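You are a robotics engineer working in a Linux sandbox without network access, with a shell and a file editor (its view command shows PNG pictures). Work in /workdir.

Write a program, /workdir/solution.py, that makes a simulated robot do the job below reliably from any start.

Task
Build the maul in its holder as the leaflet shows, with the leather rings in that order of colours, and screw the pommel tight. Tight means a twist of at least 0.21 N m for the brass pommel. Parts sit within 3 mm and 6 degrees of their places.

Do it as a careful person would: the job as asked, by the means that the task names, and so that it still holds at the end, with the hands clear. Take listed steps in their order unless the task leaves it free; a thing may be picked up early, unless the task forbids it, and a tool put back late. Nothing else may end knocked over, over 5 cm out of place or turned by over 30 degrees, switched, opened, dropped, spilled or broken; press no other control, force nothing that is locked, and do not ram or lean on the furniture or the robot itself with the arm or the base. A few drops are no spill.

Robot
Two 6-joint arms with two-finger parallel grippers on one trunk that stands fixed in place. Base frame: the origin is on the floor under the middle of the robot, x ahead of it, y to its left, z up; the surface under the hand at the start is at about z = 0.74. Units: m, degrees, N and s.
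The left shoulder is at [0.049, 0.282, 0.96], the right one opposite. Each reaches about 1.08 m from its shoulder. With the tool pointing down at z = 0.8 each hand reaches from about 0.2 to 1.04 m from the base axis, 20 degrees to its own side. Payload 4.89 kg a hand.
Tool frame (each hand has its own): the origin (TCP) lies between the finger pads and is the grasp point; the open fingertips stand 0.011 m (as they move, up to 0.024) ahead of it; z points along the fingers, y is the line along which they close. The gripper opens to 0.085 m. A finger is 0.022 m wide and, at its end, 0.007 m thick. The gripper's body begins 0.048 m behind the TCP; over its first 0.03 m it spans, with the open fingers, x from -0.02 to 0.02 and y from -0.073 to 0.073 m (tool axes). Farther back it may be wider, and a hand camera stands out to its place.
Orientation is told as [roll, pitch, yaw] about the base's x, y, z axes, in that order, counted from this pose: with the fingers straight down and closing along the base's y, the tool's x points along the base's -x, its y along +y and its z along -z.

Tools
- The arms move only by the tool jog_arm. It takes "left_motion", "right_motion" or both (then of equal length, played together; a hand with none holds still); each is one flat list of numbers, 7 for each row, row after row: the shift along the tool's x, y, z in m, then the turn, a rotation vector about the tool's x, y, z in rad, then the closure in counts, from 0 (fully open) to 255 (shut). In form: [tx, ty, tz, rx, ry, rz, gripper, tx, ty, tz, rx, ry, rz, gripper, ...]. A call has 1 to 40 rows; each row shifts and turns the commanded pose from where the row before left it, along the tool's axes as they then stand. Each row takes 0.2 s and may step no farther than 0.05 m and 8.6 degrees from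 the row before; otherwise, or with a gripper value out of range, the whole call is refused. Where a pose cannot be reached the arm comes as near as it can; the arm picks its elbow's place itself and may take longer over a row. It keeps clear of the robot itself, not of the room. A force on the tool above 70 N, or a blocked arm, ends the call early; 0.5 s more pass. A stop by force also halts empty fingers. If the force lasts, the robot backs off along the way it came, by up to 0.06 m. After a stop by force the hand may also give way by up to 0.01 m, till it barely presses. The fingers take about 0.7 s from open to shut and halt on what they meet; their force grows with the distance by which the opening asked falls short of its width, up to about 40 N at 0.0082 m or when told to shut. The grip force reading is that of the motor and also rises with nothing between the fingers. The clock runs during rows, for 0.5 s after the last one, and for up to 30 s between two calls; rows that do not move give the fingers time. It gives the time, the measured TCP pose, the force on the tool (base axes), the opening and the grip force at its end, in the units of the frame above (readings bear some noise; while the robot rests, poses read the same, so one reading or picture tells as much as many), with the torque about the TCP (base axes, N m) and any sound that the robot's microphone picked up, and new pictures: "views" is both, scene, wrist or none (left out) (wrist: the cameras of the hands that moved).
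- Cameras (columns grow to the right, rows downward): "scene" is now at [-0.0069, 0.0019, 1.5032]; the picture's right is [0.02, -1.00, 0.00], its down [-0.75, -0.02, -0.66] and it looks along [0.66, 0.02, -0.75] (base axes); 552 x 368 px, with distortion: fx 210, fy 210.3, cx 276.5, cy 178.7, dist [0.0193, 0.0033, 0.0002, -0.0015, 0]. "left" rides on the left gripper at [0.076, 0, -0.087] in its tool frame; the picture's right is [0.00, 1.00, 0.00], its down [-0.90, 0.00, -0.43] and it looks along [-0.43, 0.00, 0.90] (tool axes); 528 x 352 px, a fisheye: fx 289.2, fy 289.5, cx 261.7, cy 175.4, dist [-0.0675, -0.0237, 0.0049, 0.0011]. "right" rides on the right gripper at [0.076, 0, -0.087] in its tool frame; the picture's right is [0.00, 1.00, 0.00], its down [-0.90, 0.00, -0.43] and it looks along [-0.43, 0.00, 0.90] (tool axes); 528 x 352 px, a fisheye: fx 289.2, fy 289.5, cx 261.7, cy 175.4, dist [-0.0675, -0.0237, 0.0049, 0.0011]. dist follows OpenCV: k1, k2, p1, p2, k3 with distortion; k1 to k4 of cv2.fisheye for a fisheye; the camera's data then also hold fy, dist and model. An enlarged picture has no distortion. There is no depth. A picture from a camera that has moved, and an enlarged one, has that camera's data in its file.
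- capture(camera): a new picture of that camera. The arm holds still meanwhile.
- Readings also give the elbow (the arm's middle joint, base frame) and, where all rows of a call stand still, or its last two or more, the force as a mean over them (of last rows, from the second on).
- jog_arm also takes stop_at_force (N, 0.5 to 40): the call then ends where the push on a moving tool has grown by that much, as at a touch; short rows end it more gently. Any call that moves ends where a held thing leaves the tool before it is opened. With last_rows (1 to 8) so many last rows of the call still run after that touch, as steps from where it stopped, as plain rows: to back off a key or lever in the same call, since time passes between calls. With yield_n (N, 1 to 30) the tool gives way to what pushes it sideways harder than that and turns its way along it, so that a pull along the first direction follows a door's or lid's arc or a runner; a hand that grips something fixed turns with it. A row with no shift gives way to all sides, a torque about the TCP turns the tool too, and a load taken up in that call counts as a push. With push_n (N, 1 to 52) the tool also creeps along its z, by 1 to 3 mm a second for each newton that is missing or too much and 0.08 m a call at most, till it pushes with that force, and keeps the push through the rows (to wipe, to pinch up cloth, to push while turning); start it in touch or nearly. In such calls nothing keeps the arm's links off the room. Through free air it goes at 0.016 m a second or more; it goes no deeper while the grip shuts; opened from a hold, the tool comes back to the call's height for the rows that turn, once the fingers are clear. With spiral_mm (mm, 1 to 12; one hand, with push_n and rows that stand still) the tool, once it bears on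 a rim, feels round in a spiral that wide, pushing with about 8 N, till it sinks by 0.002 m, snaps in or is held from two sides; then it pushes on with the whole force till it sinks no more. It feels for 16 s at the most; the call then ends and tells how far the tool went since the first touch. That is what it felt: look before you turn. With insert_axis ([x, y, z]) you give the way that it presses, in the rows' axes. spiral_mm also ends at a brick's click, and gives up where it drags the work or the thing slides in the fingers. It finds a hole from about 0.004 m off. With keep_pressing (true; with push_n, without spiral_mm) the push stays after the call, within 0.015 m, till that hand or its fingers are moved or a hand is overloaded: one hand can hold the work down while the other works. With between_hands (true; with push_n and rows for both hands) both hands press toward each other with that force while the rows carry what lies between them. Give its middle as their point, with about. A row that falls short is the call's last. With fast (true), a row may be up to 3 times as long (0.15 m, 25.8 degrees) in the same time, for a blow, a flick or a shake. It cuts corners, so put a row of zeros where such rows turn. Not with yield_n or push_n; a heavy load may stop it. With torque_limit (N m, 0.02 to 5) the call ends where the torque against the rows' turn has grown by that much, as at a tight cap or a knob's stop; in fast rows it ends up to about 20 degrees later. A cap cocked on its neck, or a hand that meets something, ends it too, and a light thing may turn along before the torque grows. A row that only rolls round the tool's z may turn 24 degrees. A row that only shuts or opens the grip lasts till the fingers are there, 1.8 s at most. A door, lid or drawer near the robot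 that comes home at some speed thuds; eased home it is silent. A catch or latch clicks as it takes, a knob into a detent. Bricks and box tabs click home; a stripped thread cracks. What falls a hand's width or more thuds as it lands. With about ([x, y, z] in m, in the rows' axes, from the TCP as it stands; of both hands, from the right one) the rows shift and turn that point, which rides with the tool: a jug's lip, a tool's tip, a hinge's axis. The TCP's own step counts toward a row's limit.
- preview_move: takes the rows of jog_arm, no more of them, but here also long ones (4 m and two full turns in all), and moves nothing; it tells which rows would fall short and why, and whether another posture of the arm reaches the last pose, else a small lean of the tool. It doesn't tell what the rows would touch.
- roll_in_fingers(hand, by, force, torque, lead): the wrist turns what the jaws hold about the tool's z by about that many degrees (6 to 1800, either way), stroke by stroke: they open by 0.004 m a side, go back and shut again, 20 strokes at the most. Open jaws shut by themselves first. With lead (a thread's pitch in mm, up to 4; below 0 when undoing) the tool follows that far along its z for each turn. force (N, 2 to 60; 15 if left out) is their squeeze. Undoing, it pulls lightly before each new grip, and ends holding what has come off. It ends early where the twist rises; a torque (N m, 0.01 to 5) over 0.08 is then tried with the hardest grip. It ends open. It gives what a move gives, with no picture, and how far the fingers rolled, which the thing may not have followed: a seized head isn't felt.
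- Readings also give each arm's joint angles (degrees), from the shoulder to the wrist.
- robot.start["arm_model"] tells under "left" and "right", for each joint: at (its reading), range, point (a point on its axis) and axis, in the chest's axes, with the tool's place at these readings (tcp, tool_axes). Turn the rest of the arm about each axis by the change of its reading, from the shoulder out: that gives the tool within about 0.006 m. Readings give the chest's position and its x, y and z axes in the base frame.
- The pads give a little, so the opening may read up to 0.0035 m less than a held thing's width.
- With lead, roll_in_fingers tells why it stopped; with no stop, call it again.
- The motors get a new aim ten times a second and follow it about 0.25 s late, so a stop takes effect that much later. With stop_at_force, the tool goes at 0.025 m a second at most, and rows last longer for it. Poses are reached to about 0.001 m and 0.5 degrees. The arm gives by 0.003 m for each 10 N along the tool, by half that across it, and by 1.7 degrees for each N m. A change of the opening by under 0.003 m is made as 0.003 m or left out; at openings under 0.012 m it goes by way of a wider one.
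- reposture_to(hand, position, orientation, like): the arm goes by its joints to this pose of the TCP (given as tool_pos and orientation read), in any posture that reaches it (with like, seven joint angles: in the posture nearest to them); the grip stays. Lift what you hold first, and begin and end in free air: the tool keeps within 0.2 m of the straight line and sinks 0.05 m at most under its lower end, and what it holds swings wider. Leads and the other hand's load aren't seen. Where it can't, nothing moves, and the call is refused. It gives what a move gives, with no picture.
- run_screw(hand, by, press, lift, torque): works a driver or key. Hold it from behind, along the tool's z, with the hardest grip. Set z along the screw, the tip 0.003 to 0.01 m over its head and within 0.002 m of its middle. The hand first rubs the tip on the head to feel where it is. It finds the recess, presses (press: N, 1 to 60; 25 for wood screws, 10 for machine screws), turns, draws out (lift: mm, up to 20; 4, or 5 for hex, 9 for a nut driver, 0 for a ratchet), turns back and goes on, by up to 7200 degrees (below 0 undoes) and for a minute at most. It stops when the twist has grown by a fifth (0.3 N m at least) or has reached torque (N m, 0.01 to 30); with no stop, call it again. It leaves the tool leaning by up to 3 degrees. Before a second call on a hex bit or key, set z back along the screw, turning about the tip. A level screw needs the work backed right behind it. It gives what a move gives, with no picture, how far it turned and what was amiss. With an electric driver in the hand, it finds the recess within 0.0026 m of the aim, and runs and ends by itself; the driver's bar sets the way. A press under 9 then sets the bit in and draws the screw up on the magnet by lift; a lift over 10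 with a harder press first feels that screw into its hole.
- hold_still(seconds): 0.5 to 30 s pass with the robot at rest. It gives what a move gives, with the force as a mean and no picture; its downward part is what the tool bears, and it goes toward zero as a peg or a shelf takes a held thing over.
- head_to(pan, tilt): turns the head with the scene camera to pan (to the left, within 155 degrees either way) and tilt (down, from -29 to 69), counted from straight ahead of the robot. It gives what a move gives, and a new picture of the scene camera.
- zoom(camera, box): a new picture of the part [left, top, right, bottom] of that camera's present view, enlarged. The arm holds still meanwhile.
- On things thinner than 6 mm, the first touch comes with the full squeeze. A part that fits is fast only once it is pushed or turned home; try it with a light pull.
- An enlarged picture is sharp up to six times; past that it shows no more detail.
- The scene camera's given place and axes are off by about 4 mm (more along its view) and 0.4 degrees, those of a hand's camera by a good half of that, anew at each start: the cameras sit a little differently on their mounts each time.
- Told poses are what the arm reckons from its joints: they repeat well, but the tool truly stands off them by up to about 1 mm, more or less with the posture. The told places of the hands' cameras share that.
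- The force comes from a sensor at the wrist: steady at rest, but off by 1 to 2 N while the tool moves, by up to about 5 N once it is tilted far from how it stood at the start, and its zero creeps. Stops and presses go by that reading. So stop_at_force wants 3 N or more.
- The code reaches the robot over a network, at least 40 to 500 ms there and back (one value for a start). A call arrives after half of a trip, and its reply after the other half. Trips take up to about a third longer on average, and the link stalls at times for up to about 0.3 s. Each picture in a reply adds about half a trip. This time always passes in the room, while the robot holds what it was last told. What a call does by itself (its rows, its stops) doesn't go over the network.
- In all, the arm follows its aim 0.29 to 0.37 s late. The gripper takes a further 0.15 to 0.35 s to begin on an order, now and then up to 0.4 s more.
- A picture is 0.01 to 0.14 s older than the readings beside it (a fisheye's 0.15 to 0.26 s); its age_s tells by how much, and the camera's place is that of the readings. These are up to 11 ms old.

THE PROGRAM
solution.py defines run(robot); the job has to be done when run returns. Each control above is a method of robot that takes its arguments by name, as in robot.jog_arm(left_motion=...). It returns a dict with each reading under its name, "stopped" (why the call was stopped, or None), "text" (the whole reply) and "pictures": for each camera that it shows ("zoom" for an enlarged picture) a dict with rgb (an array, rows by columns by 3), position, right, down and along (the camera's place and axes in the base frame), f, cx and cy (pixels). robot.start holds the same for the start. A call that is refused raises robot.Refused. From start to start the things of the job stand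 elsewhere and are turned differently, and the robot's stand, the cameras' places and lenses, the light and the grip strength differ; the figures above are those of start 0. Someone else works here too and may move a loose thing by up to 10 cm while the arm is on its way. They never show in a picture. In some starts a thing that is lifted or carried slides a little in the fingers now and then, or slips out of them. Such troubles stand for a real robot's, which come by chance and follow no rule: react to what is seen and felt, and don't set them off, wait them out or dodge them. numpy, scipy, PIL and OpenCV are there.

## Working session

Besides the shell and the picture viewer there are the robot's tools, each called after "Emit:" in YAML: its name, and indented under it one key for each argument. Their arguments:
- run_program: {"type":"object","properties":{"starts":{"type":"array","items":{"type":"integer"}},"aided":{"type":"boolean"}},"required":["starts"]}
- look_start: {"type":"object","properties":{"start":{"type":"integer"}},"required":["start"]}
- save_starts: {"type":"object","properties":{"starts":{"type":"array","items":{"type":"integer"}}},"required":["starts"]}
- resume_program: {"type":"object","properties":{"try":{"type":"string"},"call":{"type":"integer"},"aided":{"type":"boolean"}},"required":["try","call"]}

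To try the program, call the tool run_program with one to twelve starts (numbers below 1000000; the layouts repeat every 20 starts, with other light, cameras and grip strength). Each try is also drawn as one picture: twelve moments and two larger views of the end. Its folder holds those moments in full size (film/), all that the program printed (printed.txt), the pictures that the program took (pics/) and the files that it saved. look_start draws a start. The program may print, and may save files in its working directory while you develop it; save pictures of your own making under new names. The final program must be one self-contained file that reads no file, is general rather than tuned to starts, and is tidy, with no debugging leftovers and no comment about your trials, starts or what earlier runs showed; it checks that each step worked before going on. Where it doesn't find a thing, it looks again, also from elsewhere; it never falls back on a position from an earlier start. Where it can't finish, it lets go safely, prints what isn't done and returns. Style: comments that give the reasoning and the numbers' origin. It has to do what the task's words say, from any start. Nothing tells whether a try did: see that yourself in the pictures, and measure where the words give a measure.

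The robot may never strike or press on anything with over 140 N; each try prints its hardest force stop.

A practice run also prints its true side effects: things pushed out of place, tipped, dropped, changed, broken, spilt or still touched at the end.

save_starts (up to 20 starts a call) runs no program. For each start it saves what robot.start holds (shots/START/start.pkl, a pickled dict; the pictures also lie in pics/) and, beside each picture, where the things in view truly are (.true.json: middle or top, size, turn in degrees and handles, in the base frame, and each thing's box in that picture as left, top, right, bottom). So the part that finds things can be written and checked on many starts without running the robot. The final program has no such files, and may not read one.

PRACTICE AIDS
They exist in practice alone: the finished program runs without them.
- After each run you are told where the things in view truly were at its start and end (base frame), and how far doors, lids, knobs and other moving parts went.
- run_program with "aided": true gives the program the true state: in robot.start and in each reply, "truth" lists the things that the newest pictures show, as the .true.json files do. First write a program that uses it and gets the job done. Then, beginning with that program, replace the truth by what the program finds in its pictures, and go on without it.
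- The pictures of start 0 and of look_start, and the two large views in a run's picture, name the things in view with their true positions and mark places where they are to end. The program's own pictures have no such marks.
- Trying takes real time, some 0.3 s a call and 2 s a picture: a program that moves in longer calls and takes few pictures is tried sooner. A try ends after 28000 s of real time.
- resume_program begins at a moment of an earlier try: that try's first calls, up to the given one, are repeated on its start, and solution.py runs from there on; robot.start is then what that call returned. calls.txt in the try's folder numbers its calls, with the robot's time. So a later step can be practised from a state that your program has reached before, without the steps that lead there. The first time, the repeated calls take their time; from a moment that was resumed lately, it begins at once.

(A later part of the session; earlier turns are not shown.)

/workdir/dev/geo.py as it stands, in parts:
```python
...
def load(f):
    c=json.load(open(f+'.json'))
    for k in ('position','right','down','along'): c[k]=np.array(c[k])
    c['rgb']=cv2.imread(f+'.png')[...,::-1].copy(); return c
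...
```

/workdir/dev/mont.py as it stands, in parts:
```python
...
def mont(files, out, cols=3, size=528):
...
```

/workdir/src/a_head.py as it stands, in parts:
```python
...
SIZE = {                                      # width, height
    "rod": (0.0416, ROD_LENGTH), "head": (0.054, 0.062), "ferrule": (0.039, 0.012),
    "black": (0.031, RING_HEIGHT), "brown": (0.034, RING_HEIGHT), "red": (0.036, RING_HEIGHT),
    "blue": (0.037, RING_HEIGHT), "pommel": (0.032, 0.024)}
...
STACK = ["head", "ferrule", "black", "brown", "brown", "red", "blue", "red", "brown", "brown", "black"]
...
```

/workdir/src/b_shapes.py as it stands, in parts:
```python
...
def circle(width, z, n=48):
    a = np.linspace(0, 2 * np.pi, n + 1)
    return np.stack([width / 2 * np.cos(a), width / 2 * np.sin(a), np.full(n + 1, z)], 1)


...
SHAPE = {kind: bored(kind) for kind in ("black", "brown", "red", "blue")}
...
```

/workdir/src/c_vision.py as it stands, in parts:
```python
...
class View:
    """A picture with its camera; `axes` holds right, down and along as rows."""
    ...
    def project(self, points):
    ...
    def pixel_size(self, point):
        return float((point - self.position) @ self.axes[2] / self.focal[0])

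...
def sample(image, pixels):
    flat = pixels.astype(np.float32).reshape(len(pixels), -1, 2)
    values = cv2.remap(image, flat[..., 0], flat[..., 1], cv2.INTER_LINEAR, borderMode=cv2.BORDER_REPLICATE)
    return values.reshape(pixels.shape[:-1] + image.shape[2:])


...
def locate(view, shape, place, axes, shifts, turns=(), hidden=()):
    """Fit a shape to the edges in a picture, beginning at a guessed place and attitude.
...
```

```bash
cd /workdir; cat dev/e4.py; python3 - <<'E'
import pickle,cv2,numpy as np,sys
sys.path.insert(0,'dev'); from mont import mont
d=pickle.load(open('runs/007_start13/pics.pkl','rb')); print(d.keys()); print({k:v for k,v in d['t0'].items() if k!='rgb'}, d['t0']['rgb'].shape)
ims=[]
for s in (13,3):
    d=pickle.load(open(f'runs/007_start{s}/pics.pkl','rb'))
    ims+=[d[k]['rgb'][...,::-1] for k in ('wide','t0','t1','scene','t2','t3')]
mont(ims,'pics/v.png',3,552)
E
```

```text
def run(robot):
    b=Bot(robot)
    b.go('left',[0.52,0.44,1.12],hand_rot(0,0))
    b.go('right',[0.52,-0.44,1.12],hand_rot(0,0))
    r=b.call('head_to',pan=0,tilt=50)
    b.pics['scene']=b.scene
    b.pics['truth']=r['truth']
    b.zoom_at('scene',[0.62,0,0.74],(160,107),'wide')
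    for i,(x,y) in enumerate([(0.72,0.24),(0.72,-0.24),(0.42,0.21),(0.42,-0.21)]):
        b.zoom_at('scene',[x,y,0.74],(63,42),f't{i}')
    b.zoom_at('scene',[0.88,0.03,0.87],(69,46),'leaflet')
    b.save()
dict_keys(['scene', 'truth', 'wide', 't0', 't1', 't2', 't3', 'leaflet'])
{'position': array([-8.2000e-03,  2.0000e-04,  1.5011e+00]), 'right': array([ 0.0025, -1.    ,  0.    ]), 'down': array([-0.7664, -0.0019, -0.6423]), 'along': array([ 0.6423,  0.0016, -0.7664]), 'f': 1097.2, 'cx': 523.3, 'cy': 259.5, 'age_s': 0.116, 'cam': 'scene', 'state': {'stopped': None, 'time_s': 6.3, 'left_tool_pos': [0.5198, 0.44, 1.1199], 'left_orientation': [0.0, 0.1, 0.1], 'left_wrist_force': [-0.1, -0.7, -0.1], 'left_ft_torque': [0.09, -0.04, 0.0], 'left_grip_width': 0.0853, 'left_finger_force': 0.0, 'left_joint angles': [-19.4, -6.9, 0.0, 99.8, 92.8, 90.0, -19.3], 'left_elbow': [0.014, 0.396, 1.3821], 'right_tool_pos': [0.5205, -0.4393, 1.1201], 'right_orientation': [0.0, 0.0, 0.0], 'right_wrist_force': [0.0, 0.2, -0.9], 'right_ft_torque': [-0.03, 0.0, -0.02], 'right_grip_width': 0.0853, 'right_finger_force': 0.1, 'right_joint angles': [-19.3, -6.9, 0.0, 99.7, 92.9, 90.0, -19.4], 'right_elbow': [0.014, -0.3971, 1.3821], 'chest position': [0.0001, 0.0001, 0.96], 'chest axes': [[1.0, 0.0, 0.0], [0.0, 1.0, 0.0], [0.0, 0.0, 1.0]], 'head pan, tilt': [0.1, 50.0], 'truth': [{'name': 'core rod', 'centre': [0.454, -0.12, 0.84], 'size': [0.042, 0.036, 0.199], 'yaw': -109.0, 'tilt': 0, 'foot_top_z': [0.74, 0.939]}, {'name': 'maul head', 'centre': [0.707, 0.236, 0.771], 'size': [0.054, 0.054, 0.062], 'yaw': -30.0, 'tilt': 0, 'foot_top_z': [0.74, 0.802]}, {'name': 'brass ferrule', 'centre': [0.852, -0.123, 0.746], 'size': [0.039, 0.039, 0.012], 'yaw': 79.0, 'tilt': 0, 'foot_top_z': [0.74, 0.752]},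 {'name': 'leather ring', 'centre': [0.471, -0.21, 0.745], 'size': [0.031, 0.031, 0.011], 'yaw': 156.0, 'tilt': 0, 'foot_top_z': [0.74, 0.751]}, {'name': 'leather ring', 'centre': [0.528, -0.083, 0.745], 'size': [0.034, 0.034, 0.011], 'yaw': 60.0, 'tilt': 0, 'foot_top_z': [0.74, 0.751]}, {'name': 'leather ring', 'centre': [0.74, -0.01, 0.745], 'size': [0.034, 0.034, 0.011], 'yaw': 46.0, 'tilt': 0, 'foot_top_z': [0.74, 0.751]}, {'name': 'leather ring', 'centre': [0.424, 0.154, 0.745], 'size': [0.036, 0.036, 0.011], 'yaw': -87.0, 'tilt': 0, 'foot_top_z': [0.74, 0.751]}, {'name': 'leather ring', 'centre': [0.738, 0.152, 0.745], 'size': [0.037, 0.037, 0.011], 'yaw': 17.0, 'tilt': 0, 'foot_top_z': [0.74, 0.751]}, {'name': 'leather ring', 'centre': [0.481, 0.059, 0.745], 'size': [0.036, 0.036, 0.011], 'yaw': 160.0, 'tilt': 0, 'foot_top_z': [0.74, 0.751]}, {'name': 'leather ring', 'centre': [0.737, -0.175, 0.745], 'size': [0.034, 0.034, 0.011], 'yaw': 130.0, 'tilt': 0, 'foot_top_z': [0.74, 0.751]}, {'name': 'leather ring', 'centre': [0.525, 0.158, 0.745], 'size': [0.034, 0.034, 0.011], 'yaw': -125.0, 'tilt': 0, 'foot_top_z': [0.74, 0.751]}, {'name': 'leather ring', 'centre': [0.605, 0.243, 0.745], 'size': [0.031, 0.031, 0.011], 'yaw': 68.0, 'tilt': 0, 'foot_top_z': [0.74, 0.751]}, {'name': 'brass pommel', 'centre': [0.679, -0.096, 0.752], 'size': [0.032, 0.032, 0.024], 'yaw': -53.0, 'tilt': 0, 'foot_top_z': [0.74, 0.764]}, {'name': 'pony jaw', 'centre': [0.558, -0.339, 0.831], 'size': [0.028, 0.044, 0.168], 'yaw': -90.0, 'tilt': 0, 'foot_top_z': [0.747, 0.915]}, {'name': 'pony jaw', 'centre': [0.48, -0.339, 0.831], 'size': [0.028, 0.044, 0.168], 'yaw': -90.0, 'tilt': 0, 'foot_top_z': [0.747, 0.915]}, {'name': 'spacer block', 'centre': [0.402, -0.345, 0.793], 'size': [0.031, 0.044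, 0.082], 'yaw': -90.0, 'tilt': 0, 'foot_top_z': [0.752, 0.834]}]}} (372, 552, 3)
```

View /workdir/pics/v.png

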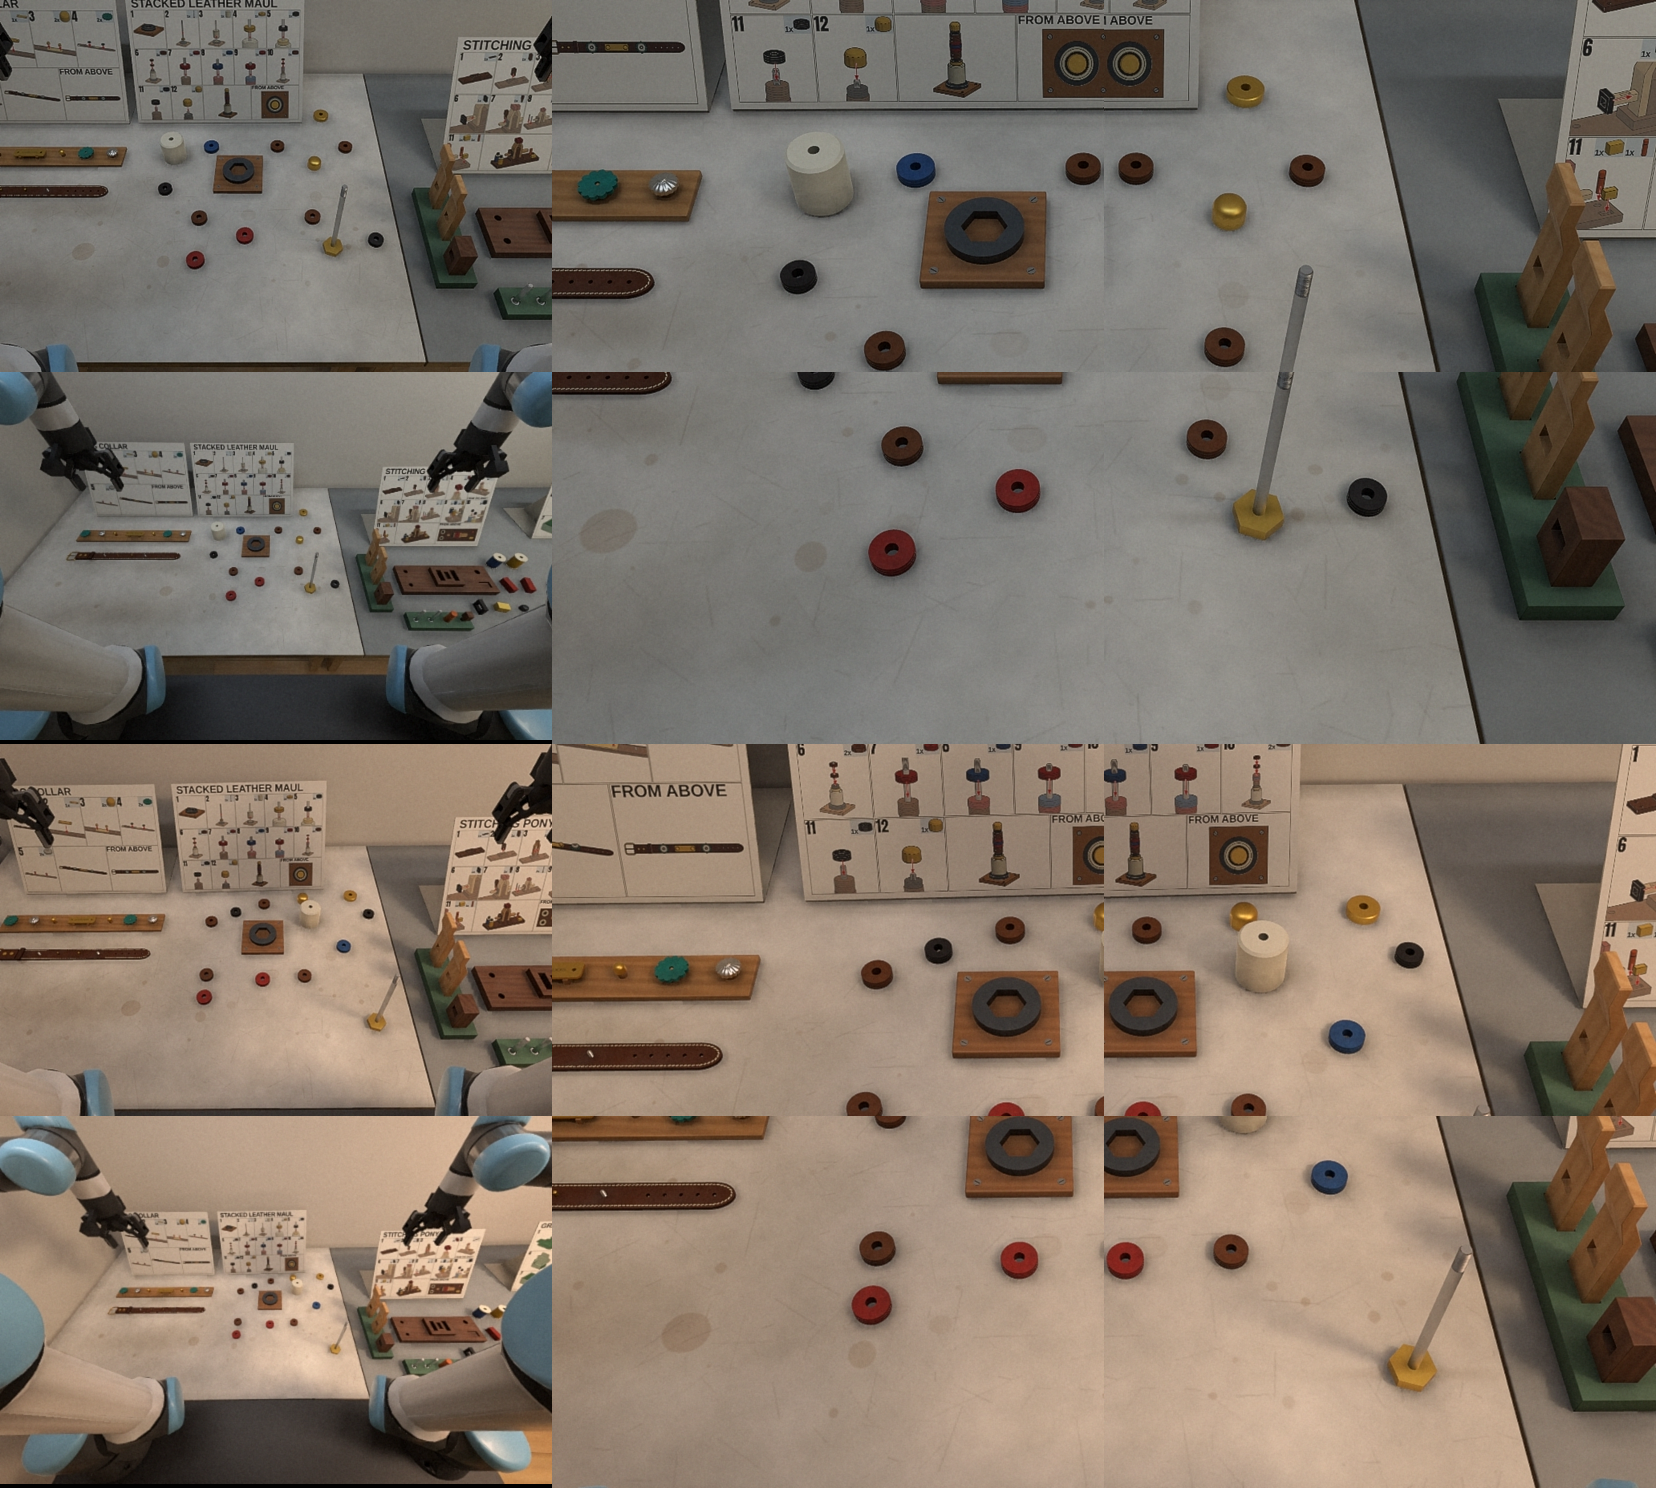

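```bash
cd /workdir; cat > dev/base.py <<'E'
import glob,pickle,sys,time
src=''.join(open(f).read() for f in sorted(glob.glob('/workdir/src/[a-z]_*.py')))
exec(compile(src,'src','exec'))
sys.path.insert(0,'/workdir/dev'); from mont import mont
np.set_printoptions(precision=2, suppress=True, linewidth=160)
STARTS=[0,1,2,3,5,7,9,12,13,15,17,18]
ORDER=['rod']+STACK+['pommel']
def load(s): return pickle.load(open(f'/workdir/runs/007_start{s}/pics.pkl','rb'))
def true_parts(t):
    out=[]
    for x in t:
        n=x['name']; w=round(x['size'][0]*1000)
        k={'core rod':'rod','maul head':'head','brass ferrule':'ferrule','brass pommel':'pommel'}.get(n) or ({31:'black',34:'brown',36:'red',37:'blue'}.get(w) if n=='leather ring' else None)
        if k: out.append((k,np.array([*x['centre'][:2],x['foot_top_z'][0]])))
    return out
E
cat > dev/s1.py <<'E'
exec(open('/workdir/dev/base.py').read())
ims=[]
for s in STARTS:
    d=load(s); v=View(d['wide'])
    g=np.log(cv2.GaussianBlur(v.rgb.astype(np.float32),(0,0),0.7)+8).mean(2)
    m=np.hypot(cv2.Sobel(g,cv2.CV_32F,1,0),cv2.Sobel(g,cv2.CV_32F,0,1))/8
    smooth=ndimage.binary_opening(m<0.018,iterations=2,border_value=1)
    lab,n=ndimage.label(smooth); area=np.bincount(lab.ravel()); area[0]=0
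    bare=area[lab]>4000
    im=v.rgb[...,::-1].copy(); im[~bare]=im[~bare]*0.5+np.array([0,0,127]); ims.append(im)
    print(s,np.sort(area)[::-1][:8],np.median(m))
mont(ims,'/workdir/pics/v.png',3,552)
E
python3 dev/s1.py
```

```text
0 [98967  2201  1037   901   736   722   708   642] 0.008971023
1 [93684  3341  1065   780   777   757   741   684] 0.010101862
2 [105558   4869   1029    854    828    768    763    732] 0.007573067
3 [100658   1830   1443   1340   1054    891    715    711] 0.010045482
5 [105727   6554   1386   1375   1232   1198   1178    733] 0.009243833
7 [101810   2016   1702   1107    957    786    766    740] 0.010196969
9 [98100  2858  1796  1332  1217  1163  1136   875] 0.011090416
12 [96945  3356  2979  1390   914   771   751   672] 0.009620488
13 [100802   2499   1504   1112   1034   1033    913    867] 0.010062572
15 [105074   7361   2055   1588   1518   1335   1288   1188] 0.00801973
17 [91625  2088  1134   991   826   820   730   703] 0.0106309
18 [102798   3426   1660   1428   1168   1163    996    608] 0.0086463755
```

View /workdir/pics/v.png

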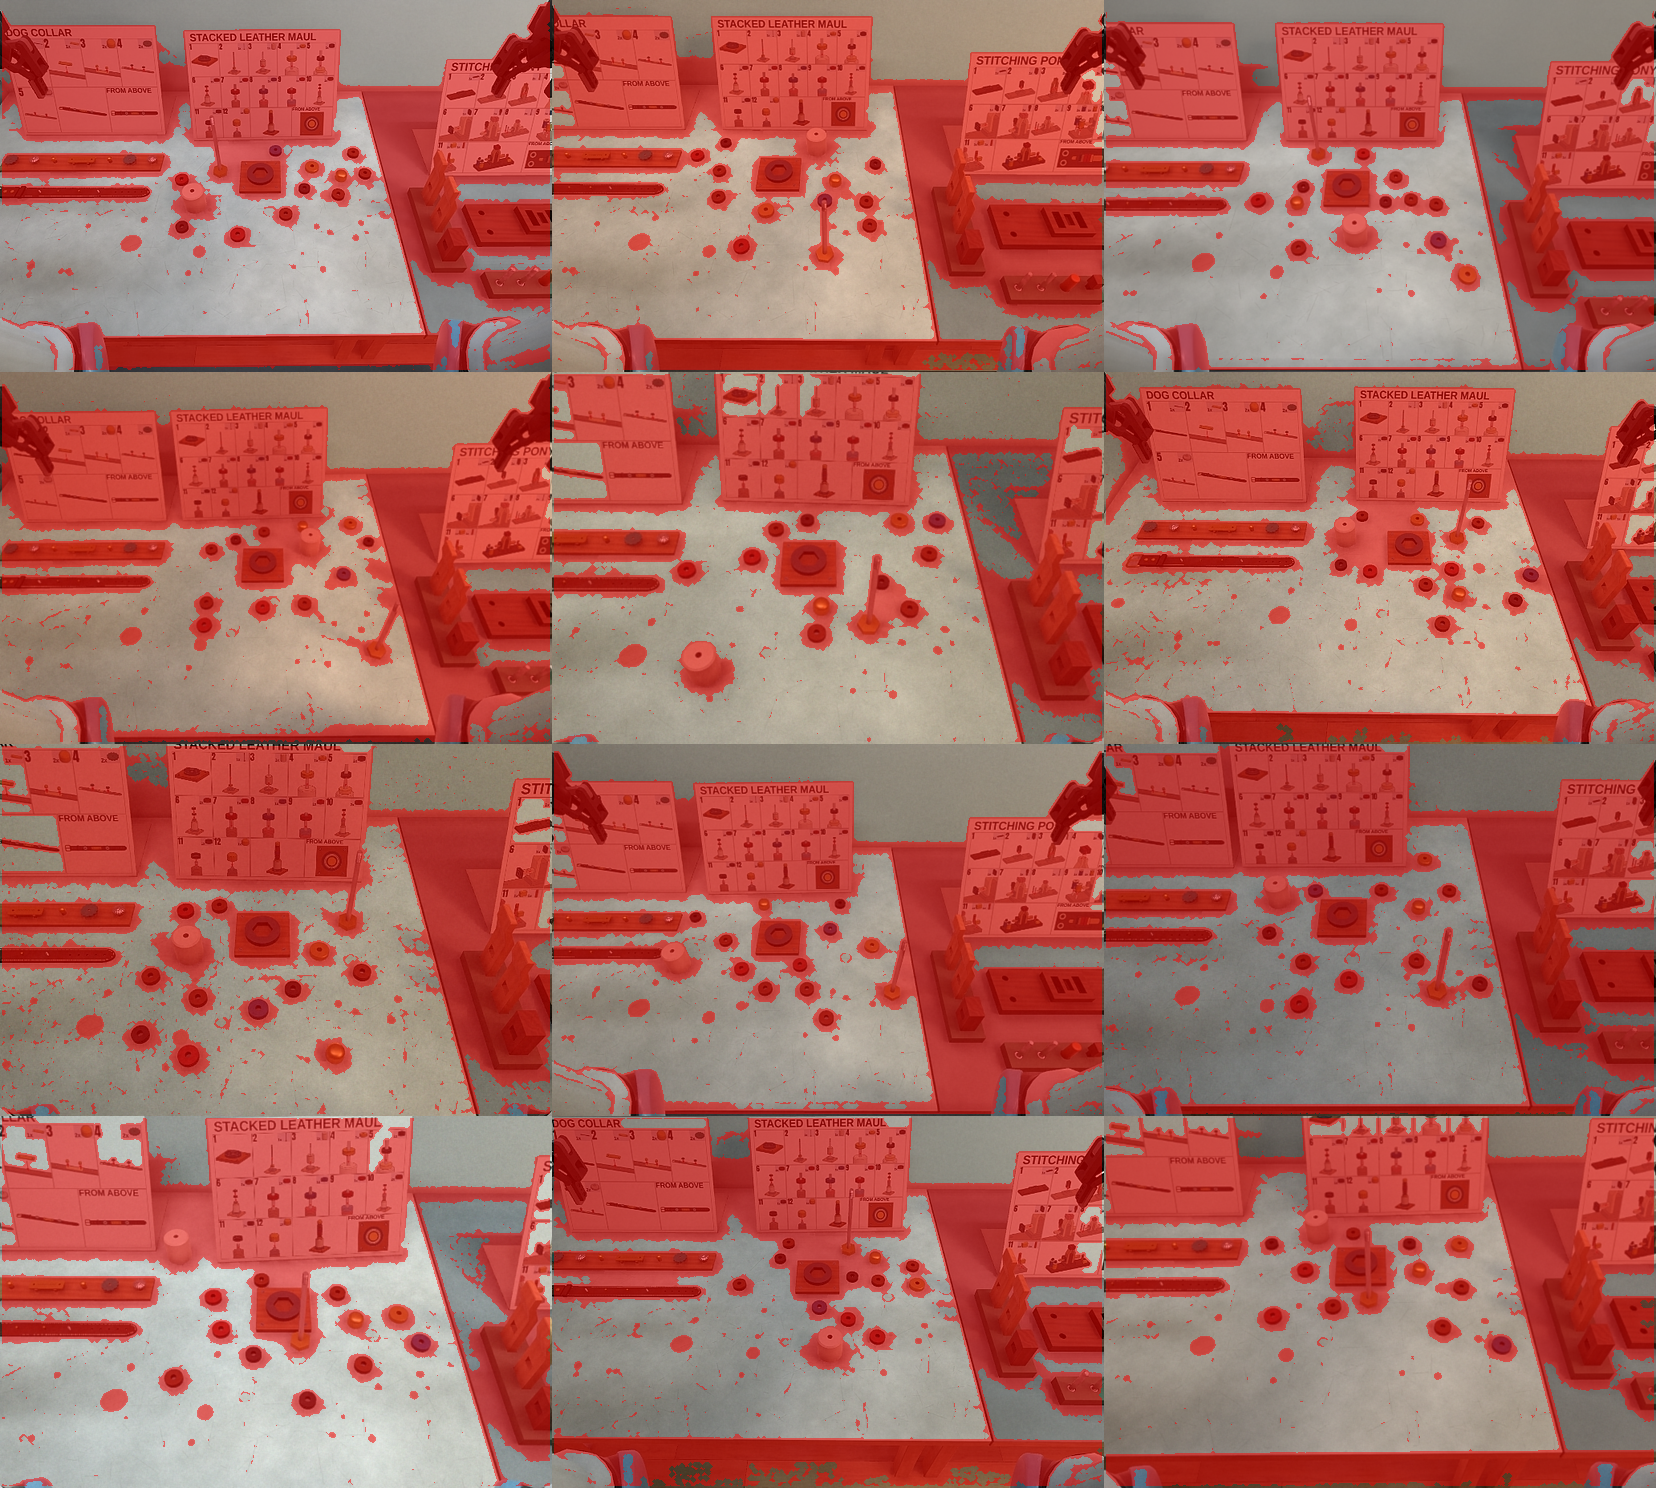

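```bash
cd /workdir; cat > dev/s1.py <<'E'
exec(open('/workdir/dev/base.py').read())
ims=[]
for s in STARTS:
    d=load(s); v=View(d['wide'])
    g=np.log(v.rgb.astype(np.float32).mean(2)+20)
    m=cv2.GaussianBlur(g,(0,0),1.6)-cv2.GaussianBlur(g,(0,0),0.6)
    smooth=ndimage.binary_opening(m<0.022,np.ones((3,3)),border_value=1)
    lab,n=ndimage.label(smooth); area=np.bincount(lab.ravel()); area[0]=0
    size=area*v.pixel_size(np.array([0.62,0,0.74]))**2
    bare=size[lab]>0.03
    bare=ndimage.binary_closing(bare,np.ones((3,3)),iterations=2)
    im=v.rgb[...,::-1].copy(); im[~bare]=im[~bare]*0.5+np.array([0,0,127]); ims.append(im)
    print(s,np.sort(size)[::-1][:8]*100,np.median(np.abs(m)), v.focal)
mont(ims,'/workdir/pics/v.png',3,552)
E
python3 dev/s1.py; python3 - <<'E'
import pickle
print([round(pickle.load(open(f'/workdir/shots/{s}/start.pkl','rb'))['pictures']['scene']['f']) for s in range(20)])
print([round(pickle.load(open(f'/workdir/shots/{s}/start.pkl','rb'))['pictures']['left']['f']) for s in range(20)])
E
```

```text
0 [114.32   1.8    1.33   0.98   0.82   0.74   0.69   0.54] 0.006082535 [366.6 366.6]
1 [104.71   5.21   0.77   0.4    0.4    0.35   0.34   0.32] 0.0072221756 [382. 382.]
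2 [105.74   4.94   0.93   0.78   0.4    0.34   0.21   0.13] 0.0044641495 [387.3 387.3]
3 [127.6    0.39   0.32   0.24   0.2    0.15   0.1    0.07] 0.007151127 [363.4 363.4]
5 [74.85  0.42  0.3   0.24  0.16  0.08  0.07  0.05] 0.0069355965 [479.6 479.6]
7 [103.1    4.79   1.86   1.34   0.71   0.66   0.47   0.43] 0.007927895 [381.8 381.8]
9 [73.44  0.64  0.43  0.43  0.33  0.29  0.23  0.16] 0.008728266 [473.1 473.1]
12 [115.87   4.11   1.15   1.02   0.81   0.4    0.36   0.32] 0.0071003437 [365.8 365.8]
13 [86.56  1.17  0.68  0.39  0.34  0.34  0.26  0.21] 0.007776022 [432.9 432.9]
15 [78.8   0.26  0.23  0.09  0.06  0.06  0.05  0.05] 0.0060539246 [470.2 470.2]
17 [99.46  0.77  0.73  0.39  0.38  0.35  0.32  0.25] 0.007755518 [399.1 399.1]
18 [77.29  0.66  0.18  0.15  0.11  0.09  0.06  0.05] 0.0058465004 [470.3 470.3]
[210, 219, 222, 208, 228, 276, 212, 219, 229, 272, 283, 213, 210, 249, 284, 271, 250, 229, 271, 210]
[289, 289, 289, 289, 289, 289, 289, 289, 289, 289, 289, 289, 289, 289, 289, 289, 289, 289, 289, 289]
```

View /workdir/pics/v.png

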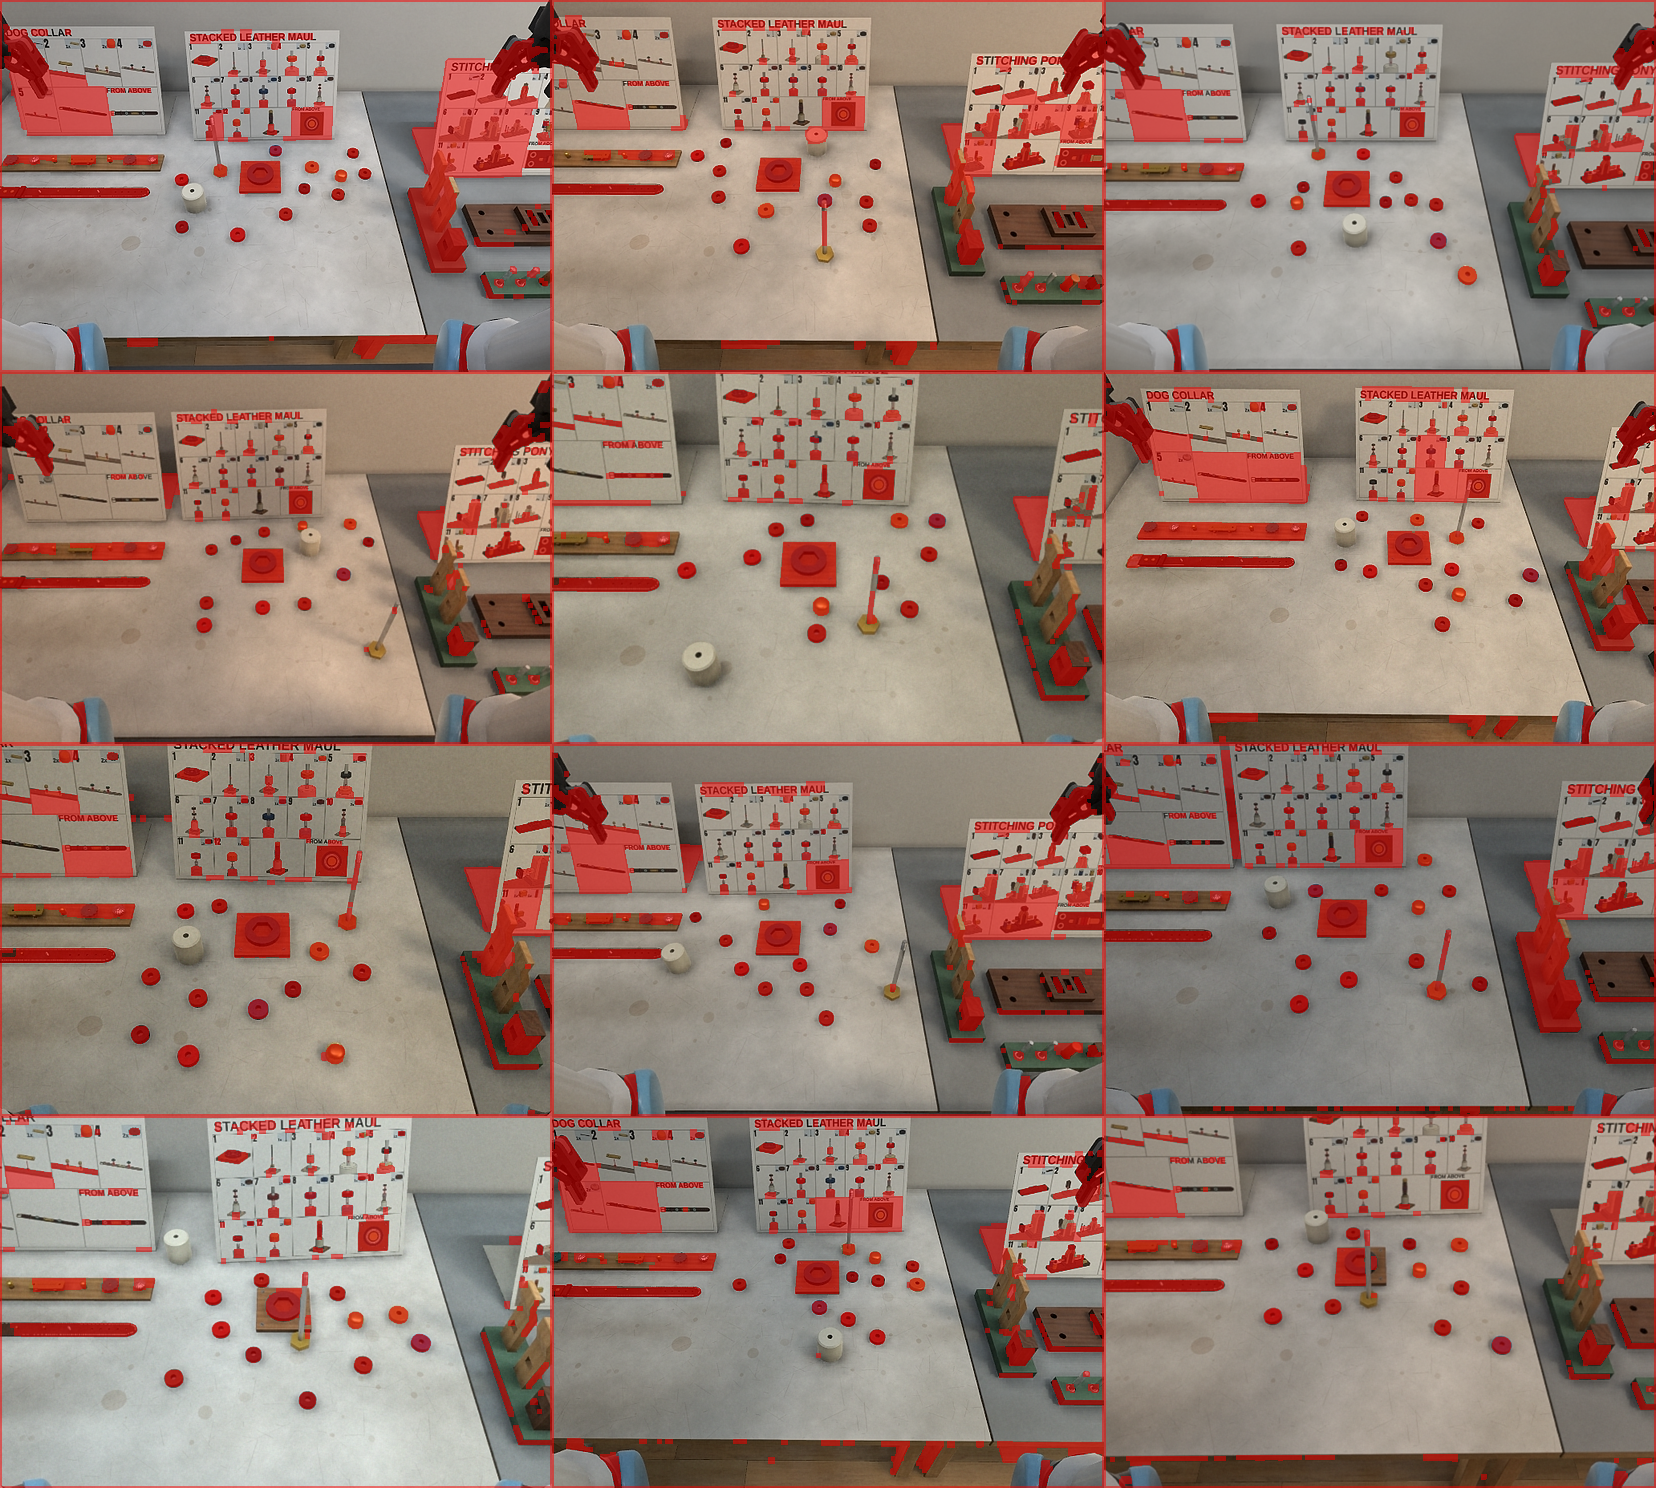

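```bash
cd /workdir; cat > dev/s2.py <<'E'
exec(open('/workdir/dev/base.py').read())
import collections
st=collections.defaultdict(list)
def feats(c,white):
    q=np.log((c+4)/(white+4)); return np.array([q.mean(),q[0]-q[1],q[1]-q[2]])
for s in STARTS:
    d=load(s); vs=[View(d[f't{i}']) for i in range(4)]
    white=np.median(np.vstack([v.rgb.reshape(-1,3) for v in vs]),0)
    t=d['truth']; t=t['things'] if isinstance(t,dict) else t
    errs=[]
    for k,p in true_parts(t):
        v=max(vs,key=lambda v:np.min(np.minimum(v.project(p),v.size-v.project(p))))
        f=locate(v,SHAPE[k],p,np.eye(3),[(X,.014),(Y,.014)],[(Z,30)] if k=='rod' else ())
        w,h=SIZE[k]; h=0.012 if k=='rod' else h
        c=np.median(sample(v.rgb.astype(np.float32),v.project(f.place+circle(w*0.68,h))),0)
        st[k].append([*feats(c,white),f.support]); errs.append(f.place-p)
    errs=np.array(errs)*1000
    print(s,white,np.median(errs,0),np.abs(errs-np.median(errs,0)).max(0))
for k,a in st.items():
    a=np.array(a); print(k,'med',np.median(a,0),'min',a.min(0),'max',a.max(0))
print('wrist')
st=collections.defaultdict(list)
f=open('/workdir/runs/010_start0/fits.pkl','rb')
while True:
    try: n,k,v,sh,*_,fit=pickle.load(f)
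    except EOFError: break
    if k in SIZE and fit['place'][2]<0.76:
        V=View.__new__(View); V.__dict__.update(v); V.rgb=cv2.imdecode(v['rgb'],1)
        w,h=SIZE[k]; im=V.rgb.astype(np.float32)
        c=np.median(sample(im,V.project(fit['place']+circle(w*0.68,h))),0)
        white=np.percentile(sample(im,V.project(fit['place']+circle(w+0.016,0.005))),70,0)
        print(k,feats(c,white),fit['support'])
E
python3 dev/s2.py
```

```text
0 [166. 165. 164.] [ 2.74 12.15  0.  ] [2.09 1.68 0.  ]
1 [178. 159. 141.] [ 5.48 -2.26  0.  ] [3.02 1.99 0.  ]
2 [165. 162. 156.] [ 8.96 -0.2   0.  ] [2.09 1.74 0.  ]
3 [161. 140. 121.] [-4.99  0.3   0.  ] [2.91 1.51 0.  ]
5 [166. 158. 141.] [0.91 7.91 0.  ] [2.18 1.28 0.  ]
7 [175. 162. 145.] [ 2.42 -8.43  0.  ] [3.09 2.36 0.  ]
9 [145. 139. 124.] [ 1.53 -4.96  0.  ] [4.85 1.63 0.  ]
12 [152. 145. 135.] [-8.12 -1.36  0.  ] [1.49 0.73 0.  ]
13 [123. 122. 118.] [0.08 3.96 0.  ] [0.62 0.93 0.  ]
15 [188. 194. 189.] [-4.41  2.96  0.  ] [0.72 1.07 0.  ]
17 [142. 143. 137.] [ 1.1  -7.22  0.  ] [2.43 2.64 0.  ]
18 [154. 146. 136.] [14.42 11.98  0.  ] [5.77 3.   0.  ]
rod med [-0.49  0.21  0.72  0.94] min [-0.58  0.17  0.68  0.64] max [-0.32  0.24  0.78  0.99]
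head med [ 0.16 -0.    0.04  0.82] min [ 0.1  -0.01  0.02  0.57] max [0.2  0.01 0.05 0.92]
ferrule med [-0.49  0.22  0.77  0.93] min [-0.6   0.19  0.71  0.45] max [-0.38  0.24  0.8   0.96]
black med [-1.38  0.03 -0.04  0.95] min [-1.86  0.01 -0.05  0.53] max [-1.23  0.06  0.01  0.97]
brown med [-1.01  0.46  0.33  0.95] min [-1.63  0.4   0.24  0.39] max [-0.89  0.51  0.41  0.98]
red med [-1.    1.05  0.06  0.96] min [-1.07  0.92  0.01  0.94] max [-0.9   1.13  0.1   0.98]
blue med [-0.82 -0.45 -0.48  0.96] min [-0.9  -0.5  -0.53  0.31] max [-0.73 -0.41 -0.46  0.99]
pommel med [-0.35  0.16  0.49  1.  ] min [-0.45  0.09  0.44  0.73] max [-0.22  0.21  0.71  1.  ]
wrist
head [ 0.42 -0.03 -0.05] 0.6567164179104478
head [ 0.37 -0.05 -0.1 ] 0.665
ferrule [-0.63  0.22  0.79] 0.94
ferrule [-0.47  0.23  0.71] 0.98
black [-1.7   0.04  0.02] 0.82
black [-1.41  0.04 -0.01] 0.845
brown [-1.27  0.46  0.36] 0.8592964824120602
brown [-1.03  0.41  0.27] 0.84
brown [-1.1   0.45  0.35] 0.97
brown [-1.31  0.51  0.4 ] 0.949748743718593
red [-1.06  1.07  0.09] 0.99
red [-1.38  1.12  0.19] 0.9447236180904522
blue [-0.89 -0.44 -0.46] 0.92
blue [-0.97 -0.45 -0.45] 0.9203980099502488
red [-1.29  1.12  0.16] 0.96
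red [-1.45  1.07  0.16] 0.9447236180904522
brown [-1.01  0.42  0.31] 0.93
brown [-1.15  0.47  0.35] 0.9246231155778895
brown [-1.08  0.47  0.28] 0.985
brown [-1.38  0.5   0.4 ] 0.949748743718593
black [-1.58  0.06  0.02] 0.8955223880597015
black [-1.86  0.08  0.07] 0.875
pommel [-0.36  0.19  0.68] 0.755
pommel [-0.3   0.17  0.57] 0.72
```

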